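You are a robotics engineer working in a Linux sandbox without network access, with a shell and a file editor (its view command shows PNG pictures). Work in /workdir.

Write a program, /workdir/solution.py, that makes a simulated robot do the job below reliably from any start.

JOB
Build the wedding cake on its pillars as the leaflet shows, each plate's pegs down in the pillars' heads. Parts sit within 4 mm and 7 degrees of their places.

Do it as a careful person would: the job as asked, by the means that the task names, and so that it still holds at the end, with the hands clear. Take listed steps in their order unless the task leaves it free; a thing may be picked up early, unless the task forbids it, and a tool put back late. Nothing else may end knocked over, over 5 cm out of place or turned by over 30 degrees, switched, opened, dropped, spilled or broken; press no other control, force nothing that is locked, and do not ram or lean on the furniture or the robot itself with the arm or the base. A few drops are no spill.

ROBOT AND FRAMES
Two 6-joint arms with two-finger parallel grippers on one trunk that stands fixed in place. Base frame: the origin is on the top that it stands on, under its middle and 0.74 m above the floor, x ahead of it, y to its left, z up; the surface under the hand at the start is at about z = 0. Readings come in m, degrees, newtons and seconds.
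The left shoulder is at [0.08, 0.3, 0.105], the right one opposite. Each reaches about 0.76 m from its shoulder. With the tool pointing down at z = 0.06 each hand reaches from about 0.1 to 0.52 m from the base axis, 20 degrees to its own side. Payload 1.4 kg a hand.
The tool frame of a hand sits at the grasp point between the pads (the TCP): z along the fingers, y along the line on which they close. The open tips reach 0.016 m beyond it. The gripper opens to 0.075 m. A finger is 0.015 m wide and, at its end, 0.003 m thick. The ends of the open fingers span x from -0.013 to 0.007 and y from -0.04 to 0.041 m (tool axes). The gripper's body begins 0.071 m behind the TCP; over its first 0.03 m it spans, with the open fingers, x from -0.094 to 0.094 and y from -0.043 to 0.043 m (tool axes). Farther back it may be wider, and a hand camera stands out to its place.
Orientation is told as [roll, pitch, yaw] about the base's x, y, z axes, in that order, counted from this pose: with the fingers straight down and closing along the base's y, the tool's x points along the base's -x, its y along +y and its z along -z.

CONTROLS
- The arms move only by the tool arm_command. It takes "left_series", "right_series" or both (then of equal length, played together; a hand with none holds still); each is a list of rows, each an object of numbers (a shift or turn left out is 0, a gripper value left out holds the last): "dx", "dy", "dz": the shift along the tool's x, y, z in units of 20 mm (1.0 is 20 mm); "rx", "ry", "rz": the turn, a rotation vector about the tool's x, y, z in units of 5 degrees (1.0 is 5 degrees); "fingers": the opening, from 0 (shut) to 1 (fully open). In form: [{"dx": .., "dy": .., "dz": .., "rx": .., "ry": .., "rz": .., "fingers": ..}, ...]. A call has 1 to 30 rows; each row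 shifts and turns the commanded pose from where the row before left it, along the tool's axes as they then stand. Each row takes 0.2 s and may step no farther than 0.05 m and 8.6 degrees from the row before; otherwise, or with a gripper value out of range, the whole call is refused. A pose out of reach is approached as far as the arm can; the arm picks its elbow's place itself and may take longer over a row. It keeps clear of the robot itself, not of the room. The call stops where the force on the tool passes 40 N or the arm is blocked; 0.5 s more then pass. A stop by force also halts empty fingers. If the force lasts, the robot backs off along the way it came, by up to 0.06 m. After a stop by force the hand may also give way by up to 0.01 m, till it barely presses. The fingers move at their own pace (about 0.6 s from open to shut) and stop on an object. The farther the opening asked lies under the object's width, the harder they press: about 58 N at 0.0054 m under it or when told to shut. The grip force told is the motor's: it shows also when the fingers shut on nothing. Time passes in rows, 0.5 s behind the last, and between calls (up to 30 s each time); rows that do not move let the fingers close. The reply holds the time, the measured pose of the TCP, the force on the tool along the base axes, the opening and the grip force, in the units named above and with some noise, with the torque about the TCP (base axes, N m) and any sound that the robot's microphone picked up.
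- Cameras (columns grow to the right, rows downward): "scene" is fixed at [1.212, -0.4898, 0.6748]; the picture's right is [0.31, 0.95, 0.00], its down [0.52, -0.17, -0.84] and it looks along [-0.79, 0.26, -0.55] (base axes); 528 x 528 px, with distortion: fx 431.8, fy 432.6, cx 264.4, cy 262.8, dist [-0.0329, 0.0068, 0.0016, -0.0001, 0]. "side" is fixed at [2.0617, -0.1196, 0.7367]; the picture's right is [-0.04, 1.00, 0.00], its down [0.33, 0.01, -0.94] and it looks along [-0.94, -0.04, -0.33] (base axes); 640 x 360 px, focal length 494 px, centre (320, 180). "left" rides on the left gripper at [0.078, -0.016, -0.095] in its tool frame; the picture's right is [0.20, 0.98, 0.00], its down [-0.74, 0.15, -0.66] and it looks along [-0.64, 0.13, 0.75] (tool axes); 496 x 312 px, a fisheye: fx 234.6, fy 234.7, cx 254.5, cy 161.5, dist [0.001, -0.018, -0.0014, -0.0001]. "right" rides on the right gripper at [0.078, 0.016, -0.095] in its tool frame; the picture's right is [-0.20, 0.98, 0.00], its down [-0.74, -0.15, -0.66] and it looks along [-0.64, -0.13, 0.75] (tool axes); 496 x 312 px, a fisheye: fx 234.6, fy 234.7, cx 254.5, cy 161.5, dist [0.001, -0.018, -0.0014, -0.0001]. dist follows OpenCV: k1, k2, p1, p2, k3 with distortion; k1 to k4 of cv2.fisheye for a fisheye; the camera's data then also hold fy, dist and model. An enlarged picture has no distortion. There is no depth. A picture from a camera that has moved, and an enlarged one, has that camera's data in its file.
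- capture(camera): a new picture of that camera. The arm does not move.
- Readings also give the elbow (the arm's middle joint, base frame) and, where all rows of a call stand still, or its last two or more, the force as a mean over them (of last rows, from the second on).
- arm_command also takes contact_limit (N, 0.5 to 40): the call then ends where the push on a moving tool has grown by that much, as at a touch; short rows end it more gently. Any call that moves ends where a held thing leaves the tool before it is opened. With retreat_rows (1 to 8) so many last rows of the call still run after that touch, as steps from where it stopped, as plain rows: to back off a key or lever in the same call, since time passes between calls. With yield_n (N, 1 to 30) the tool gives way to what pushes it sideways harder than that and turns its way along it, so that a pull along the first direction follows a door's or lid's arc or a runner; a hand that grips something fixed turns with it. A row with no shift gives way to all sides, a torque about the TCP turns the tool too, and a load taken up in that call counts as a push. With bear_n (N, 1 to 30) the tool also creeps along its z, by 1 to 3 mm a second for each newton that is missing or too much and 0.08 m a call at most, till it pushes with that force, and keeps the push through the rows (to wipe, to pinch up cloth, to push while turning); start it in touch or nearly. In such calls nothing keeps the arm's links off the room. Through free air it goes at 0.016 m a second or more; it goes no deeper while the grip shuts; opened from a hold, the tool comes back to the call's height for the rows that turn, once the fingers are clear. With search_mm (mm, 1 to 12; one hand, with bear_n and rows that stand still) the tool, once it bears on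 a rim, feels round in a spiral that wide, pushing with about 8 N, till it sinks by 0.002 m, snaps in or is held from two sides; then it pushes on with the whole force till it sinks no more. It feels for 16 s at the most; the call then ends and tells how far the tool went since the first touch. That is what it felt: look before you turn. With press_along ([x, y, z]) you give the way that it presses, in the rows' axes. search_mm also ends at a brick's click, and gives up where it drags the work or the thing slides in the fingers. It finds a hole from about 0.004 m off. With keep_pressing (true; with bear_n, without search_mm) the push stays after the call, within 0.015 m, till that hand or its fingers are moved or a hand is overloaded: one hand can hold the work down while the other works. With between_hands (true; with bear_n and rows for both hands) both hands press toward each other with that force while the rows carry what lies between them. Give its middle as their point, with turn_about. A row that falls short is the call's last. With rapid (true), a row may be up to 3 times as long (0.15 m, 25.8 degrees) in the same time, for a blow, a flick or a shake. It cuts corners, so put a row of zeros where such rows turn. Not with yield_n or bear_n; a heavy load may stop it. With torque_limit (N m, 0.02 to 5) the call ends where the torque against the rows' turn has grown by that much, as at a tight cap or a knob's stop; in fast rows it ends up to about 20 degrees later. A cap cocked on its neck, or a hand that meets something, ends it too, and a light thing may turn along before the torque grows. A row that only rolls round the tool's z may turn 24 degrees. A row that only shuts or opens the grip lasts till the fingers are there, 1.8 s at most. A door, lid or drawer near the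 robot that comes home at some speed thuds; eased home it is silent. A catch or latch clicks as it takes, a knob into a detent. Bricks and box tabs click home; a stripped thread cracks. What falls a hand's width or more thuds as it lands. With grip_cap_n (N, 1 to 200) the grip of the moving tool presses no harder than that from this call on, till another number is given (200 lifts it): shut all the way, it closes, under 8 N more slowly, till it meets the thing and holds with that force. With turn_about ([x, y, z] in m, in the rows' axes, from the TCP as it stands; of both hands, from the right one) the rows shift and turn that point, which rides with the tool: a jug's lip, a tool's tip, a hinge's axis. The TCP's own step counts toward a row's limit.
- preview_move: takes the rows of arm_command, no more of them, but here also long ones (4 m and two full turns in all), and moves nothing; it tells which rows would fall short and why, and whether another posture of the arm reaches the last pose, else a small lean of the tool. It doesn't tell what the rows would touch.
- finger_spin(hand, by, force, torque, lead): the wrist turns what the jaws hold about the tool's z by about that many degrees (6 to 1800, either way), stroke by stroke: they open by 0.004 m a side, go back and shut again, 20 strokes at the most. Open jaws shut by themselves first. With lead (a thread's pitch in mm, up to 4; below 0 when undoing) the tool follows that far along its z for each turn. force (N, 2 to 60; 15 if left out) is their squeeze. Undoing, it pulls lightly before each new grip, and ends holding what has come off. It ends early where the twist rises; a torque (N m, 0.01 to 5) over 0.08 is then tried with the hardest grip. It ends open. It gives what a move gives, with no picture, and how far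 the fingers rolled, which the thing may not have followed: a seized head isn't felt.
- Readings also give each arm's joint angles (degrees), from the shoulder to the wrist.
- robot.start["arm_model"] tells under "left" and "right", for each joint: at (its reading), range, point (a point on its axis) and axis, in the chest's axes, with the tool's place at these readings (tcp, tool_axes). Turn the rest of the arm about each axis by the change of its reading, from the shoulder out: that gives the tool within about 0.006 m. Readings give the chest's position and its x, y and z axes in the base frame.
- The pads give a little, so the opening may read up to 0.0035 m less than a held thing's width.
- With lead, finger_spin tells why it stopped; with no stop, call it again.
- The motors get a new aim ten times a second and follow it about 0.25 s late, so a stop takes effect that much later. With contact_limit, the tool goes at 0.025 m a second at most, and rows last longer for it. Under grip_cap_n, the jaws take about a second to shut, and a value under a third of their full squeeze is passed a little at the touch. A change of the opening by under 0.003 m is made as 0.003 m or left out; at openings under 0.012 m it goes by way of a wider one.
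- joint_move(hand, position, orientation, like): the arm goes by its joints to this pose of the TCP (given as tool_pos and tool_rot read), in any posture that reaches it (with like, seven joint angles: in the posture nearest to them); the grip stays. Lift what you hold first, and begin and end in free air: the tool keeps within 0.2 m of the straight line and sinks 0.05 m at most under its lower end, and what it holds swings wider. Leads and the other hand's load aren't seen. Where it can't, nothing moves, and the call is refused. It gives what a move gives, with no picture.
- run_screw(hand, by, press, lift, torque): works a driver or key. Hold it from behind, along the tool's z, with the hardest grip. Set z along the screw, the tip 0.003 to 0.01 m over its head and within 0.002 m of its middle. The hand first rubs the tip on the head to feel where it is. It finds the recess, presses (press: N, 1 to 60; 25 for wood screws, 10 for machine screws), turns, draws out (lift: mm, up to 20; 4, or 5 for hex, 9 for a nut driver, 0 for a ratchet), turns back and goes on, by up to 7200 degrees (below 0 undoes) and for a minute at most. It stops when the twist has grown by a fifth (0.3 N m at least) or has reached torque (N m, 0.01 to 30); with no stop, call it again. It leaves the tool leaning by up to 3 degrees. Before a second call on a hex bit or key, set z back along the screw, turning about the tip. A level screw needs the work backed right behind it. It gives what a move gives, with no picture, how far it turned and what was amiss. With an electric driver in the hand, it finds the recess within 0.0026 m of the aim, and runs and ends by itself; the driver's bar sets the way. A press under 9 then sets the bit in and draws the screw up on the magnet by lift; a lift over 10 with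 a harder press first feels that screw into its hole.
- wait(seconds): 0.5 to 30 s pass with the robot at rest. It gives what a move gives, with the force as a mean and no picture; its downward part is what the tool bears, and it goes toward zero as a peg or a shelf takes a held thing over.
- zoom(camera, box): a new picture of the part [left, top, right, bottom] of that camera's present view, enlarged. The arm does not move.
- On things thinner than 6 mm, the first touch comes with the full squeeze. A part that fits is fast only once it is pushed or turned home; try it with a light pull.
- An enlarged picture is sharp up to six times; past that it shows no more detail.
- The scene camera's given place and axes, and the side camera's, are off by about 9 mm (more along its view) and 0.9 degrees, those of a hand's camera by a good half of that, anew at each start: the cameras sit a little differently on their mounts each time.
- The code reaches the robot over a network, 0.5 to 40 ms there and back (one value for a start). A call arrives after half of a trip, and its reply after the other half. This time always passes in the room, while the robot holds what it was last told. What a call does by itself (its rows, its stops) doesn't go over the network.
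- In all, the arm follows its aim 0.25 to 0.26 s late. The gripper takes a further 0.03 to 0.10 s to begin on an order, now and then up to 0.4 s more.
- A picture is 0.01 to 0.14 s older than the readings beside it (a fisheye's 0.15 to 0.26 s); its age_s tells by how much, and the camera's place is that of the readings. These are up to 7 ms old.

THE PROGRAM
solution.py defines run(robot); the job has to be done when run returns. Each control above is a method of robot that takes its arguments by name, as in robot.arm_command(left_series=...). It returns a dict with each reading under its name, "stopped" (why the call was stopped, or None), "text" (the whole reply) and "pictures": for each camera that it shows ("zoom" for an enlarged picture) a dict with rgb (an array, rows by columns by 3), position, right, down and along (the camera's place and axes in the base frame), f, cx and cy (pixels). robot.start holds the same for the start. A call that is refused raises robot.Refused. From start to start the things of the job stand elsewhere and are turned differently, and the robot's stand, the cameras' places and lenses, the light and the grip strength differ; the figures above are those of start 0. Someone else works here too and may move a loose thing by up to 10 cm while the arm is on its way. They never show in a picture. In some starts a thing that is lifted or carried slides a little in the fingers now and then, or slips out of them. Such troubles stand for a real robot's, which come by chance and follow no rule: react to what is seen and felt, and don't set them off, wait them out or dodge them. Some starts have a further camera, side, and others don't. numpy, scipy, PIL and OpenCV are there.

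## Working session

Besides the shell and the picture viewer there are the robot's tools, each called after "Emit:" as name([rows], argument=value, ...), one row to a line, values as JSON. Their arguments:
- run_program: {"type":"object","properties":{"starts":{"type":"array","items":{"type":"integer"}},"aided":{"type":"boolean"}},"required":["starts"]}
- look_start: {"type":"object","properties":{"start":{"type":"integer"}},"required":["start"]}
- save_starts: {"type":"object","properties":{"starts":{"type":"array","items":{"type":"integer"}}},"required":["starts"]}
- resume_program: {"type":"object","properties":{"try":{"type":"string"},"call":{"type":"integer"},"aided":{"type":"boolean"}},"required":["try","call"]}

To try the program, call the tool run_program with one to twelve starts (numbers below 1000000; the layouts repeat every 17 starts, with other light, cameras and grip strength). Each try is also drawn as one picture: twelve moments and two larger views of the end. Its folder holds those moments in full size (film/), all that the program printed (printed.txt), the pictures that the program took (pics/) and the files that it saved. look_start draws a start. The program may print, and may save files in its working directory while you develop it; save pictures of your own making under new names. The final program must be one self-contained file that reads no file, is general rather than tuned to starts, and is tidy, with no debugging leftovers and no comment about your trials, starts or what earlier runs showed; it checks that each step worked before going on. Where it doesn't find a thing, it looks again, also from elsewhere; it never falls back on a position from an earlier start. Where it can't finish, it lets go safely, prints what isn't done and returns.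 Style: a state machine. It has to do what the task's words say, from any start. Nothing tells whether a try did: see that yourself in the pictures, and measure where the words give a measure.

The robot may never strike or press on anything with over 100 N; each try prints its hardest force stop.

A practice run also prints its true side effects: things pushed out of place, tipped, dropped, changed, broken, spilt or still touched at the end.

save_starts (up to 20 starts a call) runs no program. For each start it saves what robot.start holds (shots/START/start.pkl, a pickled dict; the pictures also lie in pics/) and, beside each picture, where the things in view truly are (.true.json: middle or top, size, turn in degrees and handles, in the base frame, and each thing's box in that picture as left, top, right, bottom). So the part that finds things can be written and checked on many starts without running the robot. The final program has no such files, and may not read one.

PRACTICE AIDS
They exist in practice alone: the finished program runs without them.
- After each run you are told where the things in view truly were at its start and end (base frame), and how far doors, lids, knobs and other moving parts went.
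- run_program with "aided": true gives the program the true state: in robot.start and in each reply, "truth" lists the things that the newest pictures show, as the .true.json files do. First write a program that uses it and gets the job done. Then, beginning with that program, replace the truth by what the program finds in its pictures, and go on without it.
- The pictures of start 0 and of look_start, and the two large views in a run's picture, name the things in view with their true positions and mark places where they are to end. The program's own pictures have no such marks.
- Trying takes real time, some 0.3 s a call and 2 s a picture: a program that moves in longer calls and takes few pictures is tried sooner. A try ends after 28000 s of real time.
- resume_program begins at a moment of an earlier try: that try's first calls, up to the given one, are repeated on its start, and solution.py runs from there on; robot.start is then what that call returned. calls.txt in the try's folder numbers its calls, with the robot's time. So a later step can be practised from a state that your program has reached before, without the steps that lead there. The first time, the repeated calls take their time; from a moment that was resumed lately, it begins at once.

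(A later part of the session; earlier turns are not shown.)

```bash
cd /workdir; cat src/c_things.py src/d_vision.py
```

```text
# ---------------------------------------------------------------- the kinds of things

SOCKET_BORE, SOCKET_RING = 5.6 * MM, 8.7 * MM
PEG_LENGTH = 22 * MM
THIRDS = radial(np.radians([90, 210, 330]))


class Hold(namedtuple("Hold", "height depth width opening force headings tilts spins",
                      defaults=([0.0], np.arange(20, 71, 10) * DEG, np.arange(0, 360, 10) * DEG))):
    """A way to grip a thing at a height on its axis, which comes to lie `depth` before the TCP.
    The spins are turns about that axis after which the thing ends up the same in the fingers."""

    def grip(self, heading, tilt, roll=0.0):
        """The tool's pose in the thing's frame."""
        return frame(self.height * Z) @ pointing(heading, tilt, roll) @ frame(-self.depth * Z)


ACROSS = np.r_[90:45:-5, -70, -90] * DEG    # the tilts of a fingertip grip, which takes a lying part off the table


class Tier:
    """A cake on its plate. The origin is below the middle, on the level that the tier stands on."""

    symmetry, depth = 120 * DEG, 11 * MM

    def __init__(self, name, radius, height, ribbon, plate, under, deck, sockets, pegs):
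        self.name, self.radius, self.height, self.ribbon = name, radius, height, ribbon
        self.plate, self.under, self.deck, self.sockets, self.pegs = plate, under, deck, sockets, pegs
        self.body = [post(radius, deck, height), post(plate, under, deck)]
        self.feet = [post(5 * MM, 0, under, peg) for peg in pegs]
        self.middle, self.reach = height / 2 * Z, plate + 15 * MM
        self.hold = Hold((under + deck) / 2, radius + 18.5 * MM, deck - under, 24 * MM, 200)
        self.likeness = self.symmetry if len(sockets) > 1 else self.symmetry / 2    # as seen from above

    def outline(self, eye):
        """The edges that look the same however the tier is turned."""
        sketch = Sketch(eye)
        count = int(1500 * self.radius) + 40
        sketch.circle(self.ribbon * Z, self.radius + 0.3 * MM, count, WARMER, on_wall=True)
        sketch.rim(self.height * Z, self.radius, 5 * MM, 1, count)
        sketch.flanks((self.ribbon + 2 * MM) * Z, self.height - self.ribbon - 7 * MM, self.radius, 8)
        sketch.rim(self.deck * Z, self.plate, 1 * MM, 1, count)
        sketch.rim(self.under * Z, self.plate, 1 * MM, -1, count)
        return sketch.edges([post(self.radius - 2 * MM, self.deck, self.height - 2 * MM),
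                             post(self.radius + 4 * MM, self.deck, self.deck + 5 * MM)])

    def peg_edges(self, eye):
        sketch = Sketch(eye)
        for peg in self.pegs:
            sketch.flanks(peg + 4 * MM * Z, self.under - 4.5 * MM, 4.35 * MM, 6)
            sketch.dome(peg + 4 * MM * Z, 4.35 * MM, 12)
        return sketch.edges([self.body[1]])

    def edges(self, eye):
        """The outline, and what tells how the tier is turned: its sockets, its garland and its pegs."""
        sketch = Sketch(eye)
        for socket in self.sockets:
            sketch.circle(socket, SOCKET_BORE, 20, LIGHTER)
            sketch.circle(socket, SOCKET_RING, 20, BLUER)
        angles = np.arange(61) * 6 * DEG
        heights = self.height - 8.2 * MM - 13.1 * MM * np.abs(np.sin(3 * angles))
        garland = (self.radius + 0.6 * MM) * radial(angles) + np.outer(heights, Z)
        sketch.wire(garland, 1.15 * MM, BLUER, sketch.facing(garland[1:], radial(angles[1:] - 3 * DEG)) > 0.3)
        return joined(self.outline(eye), sketch.edges(), self.peg_edges(eye))


class Part:
    """A small part on a peg. The origin is where it rests on a socket's rim."""

    symmetry, depth = None, PEG_LENGTH
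    feet = [post(5.2 * MM, -PEG_LENGTH, 0)]

    def __init__(self, name, height, body, core, holds, lean, rise):
        """A fallen part lies with its axis `lean` off the upright and its middle `rise` above the ground."""
        self.name, self.height, self.body, self.core, self.holds = name, height, body, core, holds
        self.middle, self.reach = (height - PEG_LENGTH) / 2 * Z, height / 2 + 22 * MM
        self.fallen = frame(rise * Z) @ turn(X, lean) @ frame(-self.middle)

    def edges(self, eye):
        sketch = Sketch(eye)
        sketch.flanks(-16 * MM * Z, 15 * MM, 5.05 * MM, 10)
        sketch.flanks(-21.5 * MM * Z, 5.5 * MM, 5.05 * MM, 5, foot_radius=2.1 * MM)
        self.draw(sketch)
        return sketch.edges(self.core)

    outline = edges


class Pillar(Part):
    def __init__(self, name, height):
        core = [post(8.5 * MM, 0, height - 4 * MM), post(11 * MM, 0.5 * MM, 4 * MM),
                post(11 * MM, height - 8 * MM, height - 4.5 * MM)]
        body = [post(9.5 * MM, 0, height), post(12 * MM, 0, 5 * MM), post(12 * MM, height - 7 * MM, height)]
        holds = [Hold(height - 8 * MM, 0, 24 * MM, 38 * MM, 20),
                 Hold(height - 5 * MM, 8 * MM, 24 * MM, 38 * MM, 30, tilts=ACROSS)]
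        super().__init__(name, height, body, core, holds, 90 * DEG, 12 * MM)

    def draw(self, sketch):
        top = self.height
        sketch.flanks(9 * MM * Z, top - 21 * MM, 8.9 * MM, 16, foot_radius=9.35 * MM)
        for height, radius, colour in ((2.3 * MM, 12.15 * MM, WARMER), (4.7 * MM, 11.45 * MM, -WARMER),
                                       (top - 6.2 * MM, 12.15 * MM, WARMER), (top - 4.2 * MM, 11.95 * MM, -WARMER)):
            sketch.circle(height * Z, radius, 32, colour, on_wall=True)
        sketch.circle(top * Z, 12 * MM, 40, ANY)
        sketch.circle(top * Z, 8.1 * MM, 24, ANY)
        sketch.rim(0 * Z, 11.85 * MM, 0.3 * MM, -1, 40)


class Posy(Part):
    def __init__(self):
        body = [post(11 * MM, 0, 18 * MM), post(22 * MM, 18 * MM, 39 * MM)]
        core = [post(10 * MM, 0.5 * MM, 12 * MM), post(19 * MM, 19 * MM, 30 * MM)]
        holds = [Hold(31 * MM, 0, 44 * MM, 58 * MM, 10), Hold(31 * MM, 4 * MM, 44 * MM, 58 * MM, 10, tilts=ACROSS)]
        super().__init__("rose posy", 39 * MM, body, core, holds, 68 * DEG, 13 * MM)

    def draw(self, sketch):
        sketch.flanks(1 * MM * Z, 9 * MM, 11 * MM, 8)
        sketch.rim(0 * Z, 11 * MM, 0.4 * MM, -1, 48)


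class Heart(Part):
    """It is held by the faces of its wire, which turn it to lie flat between the fingers, or else by its foot."""

    symmetry = 180 * DEG

    def __init__(self):
        body = [post(11 * MM, 0, 12 * MM), slab(np.array([-25, -2.5, 24]) * MM, np.array([25, 2.5, 55]) * MM)]
        holds = [Hold(36 * MM, 0, 5 * MM, 44 * MM, 20, np.radians([0, 180]), np.arange(25, 86, 10) * DEG,
                      np.arange(-20, 21, 5) * DEG),
                 Hold(6 * MM, 8 * MM, 22 * MM, 36 * MM, 30, np.radians([75, 90, 105, 255, 270, 285]),
                      ACROSS[abs(ACROSS) > 58 * DEG], np.zeros(1))]
        super().__init__("heart topper", 55 * MM, body, [post(10 * MM, 0.5 * MM, 11 * MM)], holds, 90 * DEG, 11 * MM)

    def draw(self, sketch):
        sketch.flanks(1 * MM * Z, 9 * MM, 11 * MM, 8)
        sketch.rim(0 * Z, 11 * MM, 0.3 * MM, -1, 48)
        sketch.rim(12 * MM * Z, 11 * MM, 1.5 * MM, 1, 48)
        t = np.linspace(0.35, np.pi - 0.55, 19)
        height = 34.8 + 1.39 * (13 * np.cos(t) - 5 * np.cos(2 * t) - 2 * np.cos(3 * t) - np.cos(4 * t))
        for side in (-1, 1):
            sketch.wire(np.c_[side * 22.6 * np.sin(t) ** 3, 0 * t, height] * MM, 2.4 * MM)


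class Block:
    """A wooden block with holes that the parts stand in."""

    likeness, height, feet = 360 * DEG, 31 * MM, []

    def __init__(self, name, length, width, parts):
        self.name, self.parts = name, [kind for kind, _, _ in parts]
        self.sockets = np.array([[x * MM, y * MM, self.height] for _, x, y in parts])
        self.body = [slab([-length / 2, -width / 2, 0], [length / 2, width / 2, self.height])]
        self.middle, self.reach = 35 * MM * Z, np.hypot(length, width) / 2 + 15 * MM

    def outline(self, eye):
        sketch = Sketch(eye)
        sketch.box(self.body[0], 3 * MM, -WARMER)
        return sketch.edges()

    def edges(self, eye):
        sketch = Sketch(eye)
        sketch.box(self.body[0], 3 * MM, -WARMER, creases=True)
        for socket in self.sockets:
            sketch.circle(socket, 6.2 * MM, 14, LIGHTER)
        return sketch.edges()


class Leaflet:
    """A board that leans back from its lower edge."""

    name, likeness, feet, sockets = "leaflet", 360 * DEG, [], []
    middle, reach = np.array([0, -0.02, 0.133]), 0.28
    body = [slab([-0.21, 0, -0.002], [0.21, 0.301, 0]).moved(frame([0, -0.0965, 0.003]) @ turn(X, 60 * DEG))]

    def edges(self, eye):
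        sketch = Sketch(eye)
        if sketch.facing(self.middle, self.body[0].pose[:3, 2]) > 0.4:
            sketch.box(self.body[0], 8 * MM, -LIGHTER)
        return sketch.edges()

    outline = edges


BOTTOM = Tier("bottom tier", 100 * MM, 72 * MM, 28.4 * MM, 122 * MM, 0.0, 10 * MM,
              np.r_[55 * THIRDS + 72 * Z, [72 * Z]] * MM, np.zeros((0, 3)))
MIDDLE = Tier("middle tier", 68 * MM, 67 * MM, 33.4 * MM, 86 * MM, 11 * MM, 17 * MM,
              (34 * THIRDS + 67 * Z) * MM, 55 * MM * THIRDS)
TOP = Tier("top tier", 40 * MM, 62 * MM, 33.6 * MM, 58 * MM, 11 * MM, 17 * MM,
           np.array([62 * MM * Z]), 34 * MM * THIRDS)
TALL, SHORT, POSY, HEART = Pillar("tall pillar", 56 * MM), Pillar("short pillar", 40 * MM), Posy(), Heart()
PILLAR_BLOCK = Block("pillar block", 160 * MM, 100 * MM,
                     [(kind, x, y) for kind, y in ((TALL, 30), (SHORT, -30)) for x in (-60, 0, 60)])
TRIMMINGS_BLOCK = Block("trimmings block", 140 * MM, 50 * MM, [(POSY, -45, 0), (HEART, 45, 0)])
LEAFLET = Leaflet()


# ---------------------------------------------------------------- finding shapes in pictures

class View:
    """An enlarged picture, its camera's pose, and the solids that may stand before a thing in it."""

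    def __init__(self, picture, pose):
        self.image = picture["rgb"].astype(np.float32)
        self.blank = cv2.erode(self.image.mean(2), np.ones((9, 9), np.uint8)) > 245      # overexposed all round
        self.focal = picture["f"]
        self.centre = np.array([picture["cx"], picture["cy"]]) - 0.5
        self.pose = pose
        self.arms, self.solids = [], []

    def local(self, points):
        return (points - origin(self.pose)) @ self.pose[:3, :3]

    def project(self, points):
        local = self.local(points)
        return self.centre + self.focal * local[..., :2] / np.maximum(local[..., 2:], 1 * MM)

    def pixel_size(self, point):
        return norm(self.local(point)) / self.focal

    def trace(self, edges, pose):
        """Where the edge samples fall in the picture, and their unit normals there."""
        pixels, along, across = (self.project(apply(pose, edges.points + 1e-4 * step))
                                 for step in (0, edges.tangents, edges.normals))
        normals = unit((along - pixels)[..., ::-1] * [1, -1])
        return pixels, normals * np.sign((normals * (across - pixels)).sum(-1, keepdims=True))

    def shows(self, points):
        """Which points lie in the picture with nothing in front of them."""
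        pixels = self.project(points)
        shown = ((pixels > 3) & (pixels < np.array(self.image.shape[1::-1]) - 4)).all(1)
        shown &= self.local(points)[:, 2] > 20 * MM
        shown[shown] = ~self.blank[tuple(pixels[shown, ::-1].round().astype(int).T)]
        for solid in self.solids:
            shown &= ~solid.hides(points, origin(self.pose))
        return shown

    def facing(self, shape, pose):
        """The edge samples that a shape turns to the camera."""
        return shape(origin(inv(pose) @ self.pose))

    def visible(self, shape, pose):
        edges = self.facing(shape, pose)
        shown = self.shows(apply(pose, edges.points))
        return Edges(*(part[shown] for part in edges))

    def slopes(self, sigma):
        smooth = cv2.GaussianBlur(self.image, (0, 0), sigma)
        return [cv2.Sobel(smooth, -1, *order) * (sigma / 8) for order in ((1, 0), (0, 1))]

    def nearest_edges(self, pixels, normals, colours, reach):
        """Searches along each normal; gives the offset of the best edge and its contrast."""
        steps = np.arange(-reach - 3, reach + 3.01, 0.5)
        lines = pixels[:, None] + steps[:, None] * normals[:, None]
        aside = (normals[:, ::-1] * [1, -1])[:, None]
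        profile = sum(cv2.remap(self.image, (lines + k * aside).astype(np.float32), None, cv2.INTER_LINEAR,
                                borderMode=cv2.BORDER_REPLICATE) for k in (-1, 0, 1)) / 3
        slope = contrast(2 * gaussian_filter1d(profile, 1.6, axis=1, order=1), colours[:, None])[:, 5:-5]
        left, mid, right, steps = slope[:, :-2], slope[:, 1:-1], slope[:, 2:], steps[6:-6]
        merit = np.where((mid >= left) & (mid > right), mid * np.exp(-0.8 * (steps / reach) ** 2), -1)
        best = np.arange(len(merit)), merit.argmax(1)
        bend = np.minimum(left[best] - 2 * mid[best] + right[best], -1e-6)
        return steps[best[1]] + np.clip(0.25 * (left[best] - right[best]) / bend, -0.5, 0.5), merit[best]


def contrast(gradient, colours):
    return np.where(colours.any(-1), (gradient * colours).sum(-1), norm(gradient) / 1.7)


def sweep(view, slopes, edges, pose, shifts):
    """Scores the edges at the pose and at each of these shifts of it."""
    if len(edges.points) < 10:
        return np.full(len(shifts), -1.0)
    edges = Edges(*(part[::len(part) // 150 + 1] for part in edges))
    normals = view.trace(edges, pose)[1].astype(np.float32)
    pixels = view.project(apply(pose, edges.points) + shifts[:, None]).astype(np.float32)
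    gx, gy = (cv2.remap(slope, pixels, None, cv2.INTER_LINEAR) for slope in slopes)
    nx, ny = normals[:, :1], normals[:, 1:]
    value = contrast(gx * nx + gy * ny, edges.colours.astype(np.float32)) - norm(gx * ny - gy * nx) / 1.7
    return np.tanh(value / 6).mean(1)


def search(view, edges_at, poses, shifts, step, count=1):
    """The best of the poses, each tried with each shift; those given lie well apart."""
    slopes = view.slopes(max(0.7 * step / view.pixel_size(origin(poses).mean(0)), 0.8))
    scores = np.concatenate([sweep(view, slopes, edges_at(pose), pose, shifts) for pose in poses])
    places = (origin(poses)[:, None] + shifts).reshape(-1, 3)
    best = []
    for _ in range(count):
        i = scores.argmax()
        best.append(frame(places[i], poses[i // len(shifts), :3, :3]))
        scores[norm(places - places[i]) < 3 * step] = -1
    return best


def lattice(span, step, *directions):
    """Shifts of up to `span` along the directions."""
    return grid(*[np.arange(-span, span + step / 2, step)] * len(directions)).T @ np.array(directions)


class Fit(namedtuple("Fit", "pose information support count shown")):
    """`count` edge samples of a shape were in view, the share `shown` of all; the share `support` of them was found."""

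    def sure(self, support=0.45):
        return self.support > support and self.count > 12

    @property
    def merit(self):
        return self.support * min(self.shown / 0.6, self.count / 40, 1)


def fit(view, shape, pose, spread, reaches=(16, 10, 6, 4, 3, 2)):
    """Draws the shape onto the edges in the view; `spread` tells how far each freedom of its frame may stray."""
    prior, stiffness = pose, np.diag(np.asarray(spread, float) ** -2)
    for reach in reaches:
        edges = view.visible(shape, pose)
        if not len(edges.points):
            return Fit(pose, 0 * stiffness, 0, 0, 0)
        pixels, normals = view.trace(edges, pose)
        offset, strength = view.nearest_edges(pixels, normals, edges.colours, reach)
        local = view.local(apply(pose, edges.points))
        push = np.c_[normals, -(normals * local[:, :2]).sum(1) / local[:, 2]] * view.focal / local[:, 2:]
        push = push @ (inv(pose) @ view.pose)[:3, :3].T
        slope, offset = np.c_[np.cross(edges.points, push), push][strength > 2], offset[strength > 2]
        strayed, step = untwist(inv(prior) @ pose), np.zeros(6)
        for scale in np.geomspace(reach / 2, reach / 5, 5):
            weight = 1 / (1 + ((offset - slope @ step) / scale) ** 2) / (reach / 2) ** 2
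            information = slope.T @ (weight[:, None] * slope)
            step = np.linalg.solve(information + stiffness, slope.T @ (weight * offset) - stiffness @ strayed)
        pose = pose @ twist(step)
    count = len(edges.points)
    return Fit(pose, information, (np.abs(offset - slope @ step) < 0.8).sum() / count, count,
               count / max(len(view.facing(shape, pose).points), count))


def best_fit(view, shape, starts, spread):
    """Fits from one start after another until the match is good."""
    fits = []
    for start in starts:
        fits.append(fit(view, shape, start, spread))
        if fits[-1].support < 0.65:
            fits.append(fit(view, shape, fits[-1].pose, spread, (28, 20, 14, 10, 6, 4, 3, 2)))
        if fits[-1].support > 0.65:
            break
    return max(fits, key=lambda found: found.support)
```

```bash
cd /workdir; cat src/e_arm.py src/f_eyes.py
```

```text
# ---------------------------------------------------------------- calibration

Sighting = namedtuple("Sighting", "joints camera seen target of_fingers weight")


def weight_of(found, floor):
    """Turns a fit's misfit into standard deviations; `floor` is the least error of its position."""
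    covariance = inv(found.information + np.eye(6)) + np.diag([0.1 * DEG] * 3 + [floor] * 3) ** 2
    return np.linalg.cholesky(inv(covariance)).T


class Calibration:
    """The errors of an arm's readings: of its camera's mount, its foot, and its joints' zeros and sag."""

    MOUNT, FOOT, OFFSET, SAG = (slice(6 * i, 6 * i + 6) for i in range(4))
    SPREAD = np.r_[[0.008] * 3, [0.004] * 3, [0.015] * 6, [0.04] * 6, 1e-6, 0.001, 0.001, 0.005, 0.007, 1e-6]

    def __init__(self, kinematics):
        self.kinematics = kinematics
        self.errors = np.zeros(24)
        self.sightings = []

    @property
    def base(self):
        return frame(self.kinematics.foot) @ twist(self.errors[self.FOOT]) @ frame(-self.kinematics.foot)

    def bend(self, q):
        return self.errors[self.OFFSET] + self.errors[self.SAG] * self.kinematics.gravity(q)

    def tool(self, q):
        """The true poses of the tool at these joint readings."""
        return self.base @ self.kinematics.forward(q + self.bend(q))

    def joints(self, pose):
        """The joint readings at which the tool truly has these poses; NaN where it is out of reach."""
        q = self.kinematics.inverse(inv(self.base) @ pose)
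        known = np.nan_to_num(q)
        return q - self.bend(known - self.bend(known))

    def spheres(self, q):
        centres, radii = self.kinematics.spheres(q + self.bend(q))
        return apply(self.base, centres), radii

    def camera(self, stated, q):
        return self.tool(q) @ inv(self.kinematics.forward(q)) @ stated @ twist(self.errors[self.MOUNT])

    def add(self, view, found, target=None):
        """Notes how a thing with a known pose, or else the hand's own fingers, appeared in a view."""
        fingers = target is None
        self.sightings.append(Sighting(view.joints, view.stated, inv(view.pose) @ found.pose,
                                       np.eye(4) if fingers else target, fingers,
                                       weight_of(found, 0.1 * MM if fingers else 0.5 * MM)))
        noted = Sighting(*map(np.array, zip(*self.sightings)))

        def misfits(errors):
            self.errors = errors
            targets = np.where(noted.of_fingers[:, None, None], self.tool(noted.joints), noted.target)
            misses = untwist(inv(self.camera(noted.camera, noted.joints) @ noted.seen) @ targets)
            return np.r_[(noted.weight @ misses[..., None]).ravel(), errors / self.SPREAD]

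        self.errors = least_squares(misfits, self.errors, loss="soft_l1", f_scale=2, ftol=1e-4, x_scale=self.SPREAD).x


# ---------------------------------------------------------------- moving an arm

class Link:
    """Calls the robot and keeps its latest readings."""

    def __init__(self, robot):
        self.robot, self.reply = robot, robot.start

    def call(self, control, **arguments):
        try:
            self.reply = {**self.reply, **getattr(self.robot, control)(**arguments)}
        except self.robot.Refused as refusal:
            raise Trouble(f"{control} was refused: {refusal}") from None
        return self.reply


class Arm:
    """Moves one arm. The poses given to it are true ones; it keeps track of the commanded pose."""

    def __init__(self, link, side):
        start = link.robot.start
        self.link, self.side = link, side
        self.kinematics = Kinematics(start["arm_model"][side], np.array(start["chest position"]))
        self.calibration = Calibration(self.kinematics)
        self.command, self.wide = self.reading, FULL_OPENING
        self.mount = inv(self.reading) @ stated_pose(start["pictures"][side])

    @property
    def reading(self):
        angles = Rotation.from_euler("xyz", self.link.reply[self.side + "_tool_rot"], degrees=True)
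        return frame(self.link.reply[self.side + "_tool_pos"], angles.as_matrix()) @ turn(Y, np.pi)

    @property
    def joints(self):
        return self.kinematics.inverse(self.reading)

    @property
    def pose(self):
        return self.calibration.tool(self.joints)

    @property
    def opening(self):
        return self.link.reply[self.side + "_grip_width"]

    def holds(self, width=None):
        """Whether the shut fingers have met something, of this width if one is given."""
        return self.opening > 1 * MM and (width is None or -6 * MM < self.opening - width < 4 * MM)

    def hand_solids(self):
        pose = self.pose
        return [solid.moved(pose) for solid in finger_solids(self.opening) + [RAIL]]

    def solids(self):
        return self.hand_solids() + [Balls(*self.calibration.spheres(self.joints)), self.kinematics.turret]

    def slack(self, poses):
        return self.kinematics.slack(self.calibration.joints(poses))

    def reading_for(self, pose):
        if self.slack(pose) < -3 * DEG:
            raise Trouble(f"a pose is out of the {self.side} arm's reach")
        return self.kinematics.forward(self.calibration.joints(pose))

    def play(self, commands, opening=None, **options):
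        """Runs through commanded poses, one row each."""
        for first in range(0, len(commands), 30):
            rows = []
            for pose in commands[first:first + 30]:
                step = untwist(inv(self.command) @ pose)
                values = np.r_[step[:3] / (5 * DEG), step[3:] / (20 * MM)]
                rows.append(dict(zip(("rx", "ry", "rz", "dx", "dy", "dz"), map(float, values))))
                self.command = pose
            if opening is not None:
                rows[0]["fingers"] = float(min(opening / FULL_OPENING, 1))
                self.wide = opening or self.wide
            reply = self.link.call("arm_command", **{self.side + "_series": rows}, **options)
            if reply["stopped"] or "out of reach" in reply["text"]:
                self.link.call("wait", seconds=0.5)
                self.command = self.reading
                raise Trouble(f"the {self.side} arm stopped: {reply['stopped'] or 'out of reach'}")

    def rest(self, rows=1, opening=None, **options):
        self.play([self.command] * rows, opening, **options)

    def line(self, command, pace, **options):
        """Goes straight to a commanded pose, by at most `pace` metres a row."""
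        step = untwist(inv(self.command) @ command)
        count = rows_for(step[None], pace)
        self.play([self.command @ twist(step * (i + 1) / count) for i in range(count)], **options)

    def swing(self, stops, pace, **options):
        """Goes through sets of joint angles, with all joints turning evenly between them."""
        commands = []
        for start, end in zip([self.kinematics.inverse(self.command), *stops], stops):
            path = self.kinematics.forward(np.linspace(start, end, 41))
            count = rows_for(untwist(inv(path[:-1]) @ path[1:]), pace)
            commands += list(self.kinematics.forward(np.linspace(start, end, count + 1)[1:]))
        self.play(commands, **options)

    def shift(self, pose, pace=10 * MM, **options):
        """Goes straight to a pose, keeping the command's lead over the joints' friction."""
        self.line(self.command @ inv(self.reading) @ self.reading_for(pose), pace, **options)

    def settle(self, pose, tries=4, tolerance=0.6 * MM):
        """Trims the command until the tool rests at the pose."""
        wanted = self.reading_for(pose)
        for _ in range(tries):
            miss = untwist(inv(self.reading) @ wanted)
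            if norm(miss[3:]) < tolerance and norm(miss[:3]) < 0.7 * DEG:
                break
            self.line(self.command @ twist(miss * np.repeat([0.7, 0.9], 3)), 10 * MM)

    def approach(self, poses):
        """Goes through the poses, trimming at each, and comes to rest at the last."""
        for pose in poses:
            self.shift(pose, 8 * MM)
            self.settle(pose, tries=1)
        self.settle(poses[-1], tries=2)

    def lower(self, poses):
        """Lets a load down through the poses, and stops before it would be pressed on anything."""
        for pose in poses:
            self.shift(pose, 5 * MM)
            if origin(self.pose)[2] - origin(pose)[2] > 4.5 * MM:
                raise Trouble("the peg does not go in")
            self.settle(pose, tries=1)

    def land(self, pose):
        """Feels for the table, glides just above it so as not to jam, and sets the fingertip down at the pose."""
        hovering = self.command
        self.shift(raised(self.pose, -10 * MM), 3 * MM)
        pose = raised(pose, origin(self.pose)[2] - origin(pose)[2])
        self.line(hovering, 5 * MM)
        self.approach(raised(backed(pose, np.array([20, 12, 4]) * MM), 2.5 * MM))
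        self.shift(raised(pose, -2.5 * MM), 3 * MM)
        self.shift(frame((origin(pose) - origin(self.pose)) * [1, 1, 0]) @ self.pose, 3 * MM)

    def open(self):
        """Opens the fingers as wide as they were before the grip."""
        self.rest(3, opening=self.wide)

    def relax(self, in_place=False):
        """Stops bearing a load that rests on something. To leave one that can slide in place,
        the command keeps its lead to the side."""
        lead = (origin(self.command) - origin(self.reading)) * [1, 1, 0] * in_place
        self.line(frame(lead) @ self.reading, 3 * MM)


def rows_for(steps, pace):
    most = max(norm(steps[:, 3:]).max() / pace, norm(steps[:, :3]).max() / min(5 * pace, 7 * DEG))
    return int(len(steps) * most) + 1


# ---------------------------------------------------------------- taking pictures

def stated_pose(picture):
    axes = Rotation.from_matrix(np.array([picture["right"], picture["down"], picture["along"]]).T)
    return frame(picture["position"], axes.as_matrix())


class Eyes:
    """Takes enlarged pictures with a hand's camera or, where no arm is given, with the scene camera."""

    def __init__(self, link, arms):
        self.link, self.arms = link, arms
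        self.lenses = link.robot.start["pictures"]
        self.scene = stated_pose(self.lenses["scene"])

    def pose(self, arm):
        return arm.calibration.camera(arm.reading @ arm.mount, arm.joints) if arm else self.scene

    def box(self, lens, middle, radius):
        """The part of a camera's whole picture that shows a ball, given in the camera's frame."""
        sideways = np.linalg.svd(middle[None])[2][1:]
        rays = middle + radius * radial(np.arange(12) * np.pi / 6)[:, :2] @ sideways
        angles = np.arctan2(norm(rays[:, :2]), rays[:, 2])
        spans = angles if lens.get("model") == "fisheye" else np.tan(np.minimum(angles, 1.4))
        pixels = [lens["cx"], lens["cy"]] + lens["f"] * unit(rays[:, :2]) * spans[:, None]
        size = np.array(lens["rgb"].shape[1::-1])
        low = np.clip(pixels.min(0), 0, size - 24)
        return [int(v) for v in (*low, *np.clip(pixels.max(0), low + 24, size))]

    def look(self, arm, centre, radius):
        camera = arm.side if arm else "scene"
        box = self.box(self.lenses[camera], origin(inv(self.pose(arm)) @ frame(centre)), radius)
        picture = self.link.call("zoom", camera=camera, box=box)["pictures"]["zoom"]
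        stated = stated_pose(picture)
        if arm:
            view = View(picture, arm.calibration.camera(stated, arm.joints))
            view.stated, view.joints = stated, arm.joints
        else:
            view = View(picture, self.scene @ inv(stated_pose(self.lenses["scene"])) @ stated)
        for other in self.arms:
            view.arms += [solid.grown(0.7 * MM) for solid in other.hand_solids()] if other is arm else other.solids()
        view.solids = view.arms
        return view
```

```bash
cd /workdir; cat src/g_world.py src/h_pilot.py
```

```text
# ---------------------------------------------------------------- what is where

class Thing:
    """A thing of the job. It rests by itself or goes along with its carrier, a thing or an arm."""

    def __init__(self, kind, carrier=None, local=None):
        self.kind, self.carrier, self.local = kind, carrier, local
        self.lost_at = None

    @property
    def pose(self):
        return self.local if self.carrier is None else self.carrier.pose @ self.local

    @property
    def middle(self):
        return origin(self.pose @ frame(self.kind.middle))

    @property
    def root(self):
        return self.carrier.root if isinstance(self.carrier, Thing) else self

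    @property
    def lost(self):
        return self.lost_at is not None

    def put(self, pose, carrier=None):
        self.carrier, self.local = carrier, pose if carrier is None else inv(carrier.pose) @ pose
        self.lost_at = None

    def lose(self):
        self.lost_at, self.carrier, self.local = self.middle, None, None

    def solids(self):
        pose = self.pose
        return [solid.moved(pose) for solid in self.kind.body]


def grounded(view, pose):
    """The pose moved along the line of sight until it is on the table."""
    eye, at = origin(view.pose), origin(pose)
    return standing(eye + (at - eye) * eye[2] / (eye[2] - at[2]), yaw_of(pose))


def alike(pose, other, period):
    """The pose turned about its axis by whole periods, so as to be turned most like the other."""
    askew = yaw_of(other) - yaw_of(pose)
    return pose @ turn(Z, askew - wrap(askew, period))


FIRM = [0.005, 0.005, 0.1, 0.01, 0.01, 0.002]       # how far a fit may stray: for a thing that stands,
UPRIGHT = [0.01, 0.01, 0.1, 0.01, 0.01, 0.005]      # ... as a hand's camera sees it,
SEATED = [0.03, 0.03, 0.05, 0.003, 0.003, 0.003]    # for one that should sit in its place,
LOOSE = [0.05, 0.05, 0.1, 0.02, 0.02, 0.02]         # where its level is in doubt,
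FALLEN = [0.2, 0.2, 0.2, 0.006, 0.006, 0.006]       # and where it may lie in any way


class World:
    """Keeps the poses of all things and finds them in pictures."""

    TABLE = slab([-2, -2, -1], [2, 2, 0])
    MAST = post(50 * MM, 0, 1)
    OVERVIEW = np.array([0.4, -0.22, 0.08]), 0.4
    AREA = grid(np.arange(0.1, 0.8, 0.2), np.arange(-0.7, 0.3, 0.2), [0]).T

    def __init__(self, eyes):
        self.eyes = eyes
        self.leaflet = Thing(LEAFLET)
        self.tiers = [Thing(kind) for kind in (BOTTOM, MIDDLE, TOP)]
        blocks = [Thing(kind) for kind in (PILLAR_BLOCK, TRIMMINGS_BLOCK)]
        self.parts = [Thing(kind, block, frame(at)) for block in blocks
                      for kind, at in zip(block.kind.parts, block.kind.sockets)]
        self.standing = [self.leaflet] + self.tiers + blocks
        self.things = self.standing + self.parts
        self.ground = np.zeros((0, 2))      # points that things have stood on

    def known(self):
        return [thing for thing in self.things if thing.root.local is not None]

    def group(self, thing):
        """The thing and all that stands on it."""
        return [thing] + [member for other in self.things if other.carrier is thing for member in self.group(other)]

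    def solids(self, without=()):
        return [solid for thing in self.known() if thing not in without for solid in thing.solids()]

    def stand(self, thing, pose):
        """Puts a thing on the table. Of the turns that look alike, it gets the one nearest to its
        last, or at first to that of the bottom tier, whose front is taken from the leaflet."""
        models = [other.pose for other in (thing, self.tiers[0], self.leaflet) if other.local is not None]
        thing.put(standing(origin(pose) * [1, 1, 0], yaw_of(alike(pose, [*models, pose][0], thing.kind.likeness))))
        self.ground = np.concatenate([self.ground] + [solid.rims()[:, :2] for solid in thing.solids()])

    def on_table(self, points, margin=0.0):
        hull = ConvexHull(self.ground).equations
        return (points[..., :2] @ hull[:, :2].T + hull[:, 2]).max((-1, -2)) < margin

    def below(self, point):
        """Where something that falls from a point would strike first."""
        column = np.linspace(point, point * [1, 1, 0], 40)
        return column[(clearance(column[:, None], 0, [self.TABLE] + self.solids()) < 10 * MM).argmax()]

    def shape(self, thing):
        """The edges of a thing with all that stands on it."""
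        def members(member, local):
            above = [members(other, local @ other.local) for other in self.things if other.carrier is member]
            return sum(above, [(member.kind, local)])

        group = members(thing, np.eye(4))

        def shape(eye):
            sketch = Sketch(eye)
            for kind, local in group:
                edges = kind.edges(origin(inv(local) @ frame(eye)))
                points, keep = apply(local, edges.points), True
                for other, place in group:
                    for solid in other.body if place is not local else ():
                        keep &= ~solid.grown(-1 * MM).moved(place).hides(points, eye)
                sketch.add(points, *(np.array(edges[1:3]) @ local[:3, :3].T), edges.colours, keep)
            return sketch.edges()
        return shape

    def screened(self, view, thing):
        """The view, with all other things set to hide this one."""
        view.solids = view.arms + [solid.grown(-1 * MM) for solid in self.solids(self.group(thing))]
        return view

    def view(self, thing, arm, centre, radius):
        return self.screened(self.eyes.look(arm, centre, radius), thing)

    def unmoved(self, thing, view):
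        """Whether a thing on the table shows in its place, or is too much hidden there to tell."""
        found = fit(self.screened(view, thing), self.shape(thing), thing.pose, FIRM, (4, 3, 2))
        off, askew = apart(grounded(view, found.pose), thing.pose)
        return found.shown <= 0.3 or found.sure() and off < 7 * MM and askew < 3 * DEG

    def doubtful(self):
        """The things on the table that the scene camera does not show where they are thought to be."""
        view = self.eyes.look(None, *self.OVERVIEW)
        return [thing for thing in self.standing if thing.carrier is None and not thing.lost
                and (thing.local is None or not self.unmoved(thing, view))]

    def measure(self, thing, arm, span, spread, pose=None, turns=(0,), focus=None):
        """Looks for the thing within `span` of where it should be; gives the view and the fit."""
        pose = thing.pose if pose is None else pose
        centre, radius = focus or (origin(pose @ frame(thing.kind.middle)), thing.kind.reach)
        view, shape, step = self.view(thing, arm, centre, radius + span), self.shape(thing), max(span / 12, 1 * MM)
        shifts = lattice(span, step, *(view.pose[:3, :2].T if arm else (X, Y)))
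        starts = search(view, lambda at: view.visible(shape, at), pose @ turn(Z, np.array(turns)), shifts, step, 3)
        return view, best_fit(view, shape, starts, spread)

    def best_match(self, thing, arm, span, spread, starts):
        """Measures a thing from one start, a pose and its turns, after another until the match is good."""
        results, others = [], [self.MAST] + self.solids(self.group(thing))
        for pose, turns in starts:
            view, found = self.measure(thing, arm, span, spread, pose, turns)
            place = found.pose if isinstance(thing.kind, Part) else grounded(view, found.pose)
            core = thing.kind.body[0].grown(-8 * MM).moved(place)
            overlaps = clearance(np.r_[core.rims(), [origin(core.pose)]], 0, others) < -2 * MM
            results.append((view, found._replace(support=0) if overlaps else found))
            if results[-1][1].merit > 0.7:
                break
        return max(results, key=lambda result: result[1].merit)

    def find(self, thing, arm=None, near=None):
        """Searches all the table for a thing that stands, or a part of it; gives the view and the fit."""
        kind, step = thing.kind, min(thing.kind.reach / 10, 20 * MM)
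        centre, radius = self.OVERVIEW if near is None else (near, 0.1)
        view = self.view(thing, arm, centre, radius + kind.reach)
        if isinstance(kind, Tier):
            yaws, turns = [0], np.arange(-60, 60, 4) * DEG
        else:
            yaws, turns = np.arange(0, 360, 15) * DEG, np.add.outer((0, 180), range(-12, 13, 3)).ravel() * DEG
        poses = [standing(at, yaw) for at in (self.AREA if near is None else [near * [1, 1, 0]]) for yaw in yaws]
        places = search(view, lambda at: view.facing(kind.outline, at), np.array(poses), lattice(0.1, step, X, Y), step, 6)
        return self.best_match(thing, arm, 2 * step, LOOSE, [(place, turns) for place in places])

    def hunt(self, part, arm, near):
        """Searches round a point for a part that has fallen over or into some hole; gives the fit."""
        view = self.view(part, arm, near, 0.14)
        near, step, solids = near * [1, 1, 0], 4 * MM, [self.TABLE] + self.solids()
        bases = [thing for thing in self.known() if thing in self.standing[1:] and thing.root.carrier is None]
        levels = {0} | {round(solid.rims()[:, 2].max(), 3) for thing in bases for solid in thing.solids()}
        shifts = np.concatenate([lattice(0.12, step, X, Y) + level * Z for level in levels])
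        shifts = shifts[np.abs(clearance((near + shifts)[:, None], 0, solids)) < 2 * MM]
        shifts = shifts[view.shows(near + shifts + 12 * MM * Z)]
        holes = [thing.pose @ frame(socket) for thing in bases for socket in thing.kind.sockets]
        starts = [(hole, np.arange(0, 180, 15) * DEG if part.kind.symmetry else (0,)) for hole in holes
                  if norm(origin(hole)[:2] - near[:2]) < 50 * MM and clearance(origin(hole)[None] + 8 * MM * Z, 0, solids) > 0]
        poses = standing(near, np.arange(0, 360, 15) * DEG) @ part.kind.fallen
        places = search(view, lambda at: view.facing(part.kind.outline, at), poses, np.r_[[0 * Z], shifts], step, 4)
        return self.best_match(part, arm, 2 * step, FALLEN, starts + [(place, (0,)) for place in places])[1]

    def measure_held(self, thing, arm):
        """Looks for a thing in the arm's fingers, where it may have slid or swung."""
        view, shape, tool = self.view(thing, arm, thing.middle, thing.kind.reach + 10 * MM), self.shape(thing), arm.pose
        spread = np.multiply(LOOSE, [1, 1, 1 if isinstance(thing.kind, Tier) else 0.02, 1, 1, 1])
        found = fit(view, shape, thing.pose, spread)
        if found.support < 0.6:
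            poses = tool @ turn(Y, np.arange(-40, 41, 4) * DEG) @ inv(tool) @ thing.pose
            start = search(view, lambda at: view.visible(shape, at), poses,
                           lattice(15 * MM, 1.5 * MM, tool[:3, 0], tool[:3, 2]), 1.5 * MM)[0]
            found = max(found, fit(view, shape, start, spread), key=lambda each: each.support)
        return view, found

    @staticmethod
    def by_pegs(view, thing, pose):
        """Of the turns in which a tier looks the same from above, the one that suits its pegs."""
        if not isinstance(thing.kind, Tier) or thing.kind.likeness == thing.kind.symmetry:
            return pose
        turned = pose @ turn(Z, thing.kind.likeness)
        kept, other = (fit(view, thing.kind.peg_edges, each, np.multiply(SEATED, 0.2), (4, 3, 2)) for each in (pose, turned))
        return turned if other.sure() and other.support > kept.support + 0.2 else pose

    def level_scene_camera(self, sightings):
        """Corrects the scene camera's pose so that the tiers seen by it stand flat on the table."""
        stated = self.eyes.scene
        seen = inv(stated) @ np.array([found.pose for found in sightings])
        weights = np.array([weight_of(found, 0.5 * MM) for found in sightings])

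        def misfits(values):
            x, y, yaw = values[6:].reshape(3, -1)
            misses = untwist(inv(stated @ twist(values[:6]) @ seen) @ standing(np.c_[x, y, 0 * x], yaw))
            return np.r_[(weights @ misses[..., None]).ravel(), values[:6] / np.repeat([0.015, 0.012], 3)]

        start = np.r_[np.zeros(6), origin(stated @ seen)[:, :2].T.ravel(), yaw_of(stated @ seen)]
        self.eyes.scene = stated @ twist(least_squares(misfits, start, loss="soft_l1", x_scale=0.01).x[:6])
        return self.eyes.scene @ seen


# ---------------------------------------------------------------- finding room for an arm

class Pilot:
    """Rates an arm's poses by the room round them, and finds clear ways between them."""

    PARKED = np.radians([0, -20, 70, 65, 90, 0])
    EFFORT = np.array([2, 2, 1.5, 1, 0.7, 0.4])
    LOOSE_THINGS = slab([-2, -2, -1], [2, 2, 0.09])

    def __init__(self, world, arm, other):
        self.world, self.arm, self.other = world, arm, other
        self.whim, self.chance = 0.0, np.random.default_rng(0)      # noise on the costs varies a second try

    def load(self):
        return [thing for thing in self.world.things if thing.carrier is self.arm]

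    def load_points(self):
        """Points round what the hand holds, in the tool's frame."""
        return np.reshape([solid.moved(thing.local).rims() for thing in self.load()
                           for solid in thing.kind.body + thing.kind.feet], (-1, 3))

    def has_tier(self):
        return any(isinstance(thing.kind, Tier) for thing in self.load())

    def obstacles(self, without=()):
        robot = [World.MAST, self.arm.kinematics.turret] + self.other.solids()
        return robot + self.world.solids([*without, *self.load()])

    def gaps(self, q, solids, opening):
        """The room round the arm, the fingers and their load at each set of joint angles."""
        points = apply(self.arm.calibration.tool(q), np.r_[finger_points(opening), self.load_points()])
        return np.minimum(clearance(*self.arm.calibration.spheres(q), solids), clearance(points, 0, solids))

    def rate(self, paths, opening, work=(), without=(), room=20 * MM):
        """The cost of each row of tool poses; the fingers may come close to the things in `work`."""
        q = self.arm.calibration.joints(paths)
        slack = self.arm.kinematics.slack(q).min(-1)
        costs, ok = np.full(slack.shape, np.inf), slack > 3 * DEG
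        if ok.any():
            q, slack = q[ok], slack[ok]
            body = clearance(*self.arm.calibration.spheres(q), [World.TABLE] + self.obstacles(without))
            fingers = clearance(apply(paths[ok], finger_points(opening)), 0, self.obstacles([*work, *without]))
            gap = np.minimum(body, 2 * fingers).min(-1)
            wrist = norm(q[:, 0, 4:] - [np.pi / 2, 0])
            stretch = np.maximum(1 - (q[..., 2].min(-1) - Kinematics.STRETCHED) / (17 * DEG), 0)
            cost = np.maximum(room / np.maximum(gap, 1e-4), 1) ** 1.5 + np.maximum(15 * DEG / slack, 1) / 2
            cost += 0.3 * wrist + 3 * stretch ** 2
            costs[ok] = np.where(gap > 3 * MM, cost + self.whim * self.chance.random(len(cost)), np.inf)
        return costs

    def waypoints(self, start, goal):
        """Sets of joint angles above the direct way; a load keeps the tilt it would have on that way."""
        share, rise, out, nod = grid(np.linspace(0, 1, 4), (0, 0.05, 0.1, 0.17), (-0.07, 0, 0.07),
                                     (0,) if self.has_tier() else (0, 25 * DEG))
        q = start + share[:, None] * (goal - start)
        poses = self.arm.calibration.tool(q)
        nods = rot(-nod[:, None] * radial(q[:, 0] + np.pi / 2))
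        q = self.arm.calibration.joints(frame(origin(poses) + rise[:, None] * Z + out[:, None] * radial(q[:, 0]),
                                              nods @ poses[:, :3, :3]))
        return q[self.arm.kinematics.slack(q) > 3 * DEG]

    def route(self, goal, opening):
        """The shortest way to the joint angles, with as much room as can be had."""
        solids, start = [World.TABLE] + self.obstacles(), self.arm.joints
        nodes = np.r_[[start, goal], self.waypoints(start, goal)]
        gaps = self.gaps(nodes, solids, opening)
        for room in (60 * MM, 30 * MM, 12 * MM):
            lengths = cdist(nodes * self.EFFORT, nodes * self.EFFORT) + 0.1
            lengths[:, 2:][:, gaps[2:] < room] = np.inf
            needed, clear = np.minimum(gaps, room) - 4 * MM, set()
            for _ in range(120):
                before, way = dijkstra(lengths, indices=0, return_predecessors=True)[1], [1]
                if before[1] < 0:
                    break
                while way[0]:
                    way.insert(0, before[way[0]])
                for a, b in set(zip(way, way[1:])) - clear:
                    share = np.linspace(0, 1, 8 + int(8 * lengths[a, b]))
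                    along = self.gaps(nodes[a] + share[:, None] * (nodes[b] - nodes[a]), solids, opening)
                    if (along < needed[a] + share ** 2 * (3 - 2 * share) * (needed[b] - needed[a])).any():
                        lengths[a, b] = np.inf
                        break
                    clear.add((a, b))
                else:
                    return list(nodes[way[1:]])
        raise Trouble(f"there is no clear way for the {self.arm.side} arm")

    def go(self, pose, opening=None):
        self.travel(self.arm.kinematics.inverse(self.arm.reading_for(pose)), opening)

    def travel(self, goal, opening=None):
        stops = self.route(goal, max(self.arm.opening, opening or 0))
        self.arm.swing(stops, 20 * MM if self.load() else 35 * MM, opening=opening)

    def park(self):
        if np.abs(self.arm.joints - self.PARKED).max() > 5 * DEG and not self.has_tier():
            self.travel(self.PARKED)

    def withdraw(self, back):
        """Takes a hand that is close to something back, if it is empty, and up into free air."""
        arm = self.arm
        if not self.load():
            arm.open()
        if self.gaps(arm.joints, [World.TABLE] + self.obstacles(), arm.opening) < 20 * MM:
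            behind = backed(arm.pose, 0 if self.load() else back)
            for pose in raised(behind, np.array([0, 0.02, 0.04, 0.06])):
                if arm.slack(pose) > 0:
                    arm.shift(pose)

    def lookouts(self, centre, count):
        """Postures, as unlike each other as can be, from which the hand's camera sees a point."""
        ahead = centre - self.arm.kinematics.foot
        aside, tilt, roll, bearing, distance = grid(range(-50, 51, 20), (15, 35, 55, 75), range(-80, 81, 40),
                                                    (-30, 0, 30), np.array([0.21, 0.27]) + 0.05 * (centre[2] < 0.05))
        turned = pointing(np.arctan2(ahead[1], ahead[0]) + aside * DEG, tilt * DEG, roll * DEG)
        sight = unit(np.c_[np.tan(bearing * DEG), 0 * bearing - 0.3, 0 * bearing + 1]) * distance[:, None]
        poses = frame(centre - origin(turned @ self.arm.mount @ frame(sight))) @ turned
        q = self.arm.calibration.joints(poses)
        q = q[(self.arm.kinematics.slack(q) > 8 * DEG) & (origin(poses @ self.arm.mount)[:, 2] - centre[2] > distance / 2)]
        q = q[self.gaps(q, [self.LOOSE_THINGS] + self.obstacles(), FULL_OPENING) > 50 * MM] if len(q) else q
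        if not len(q):
            return []
        chosen = [q[norm(q - np.median(q, 0)).argmin()]]
        while len(chosen) < count:
            chosen.append(q[cdist(q * self.EFFORT, chosen * self.EFFORT).min(1).argmax()])
        tour = [chosen.pop(0)]
        while chosen:
            tour.append(chosen.pop(norm((chosen - tour[-1]) * self.EFFORT).argmin()))
        return tour
```

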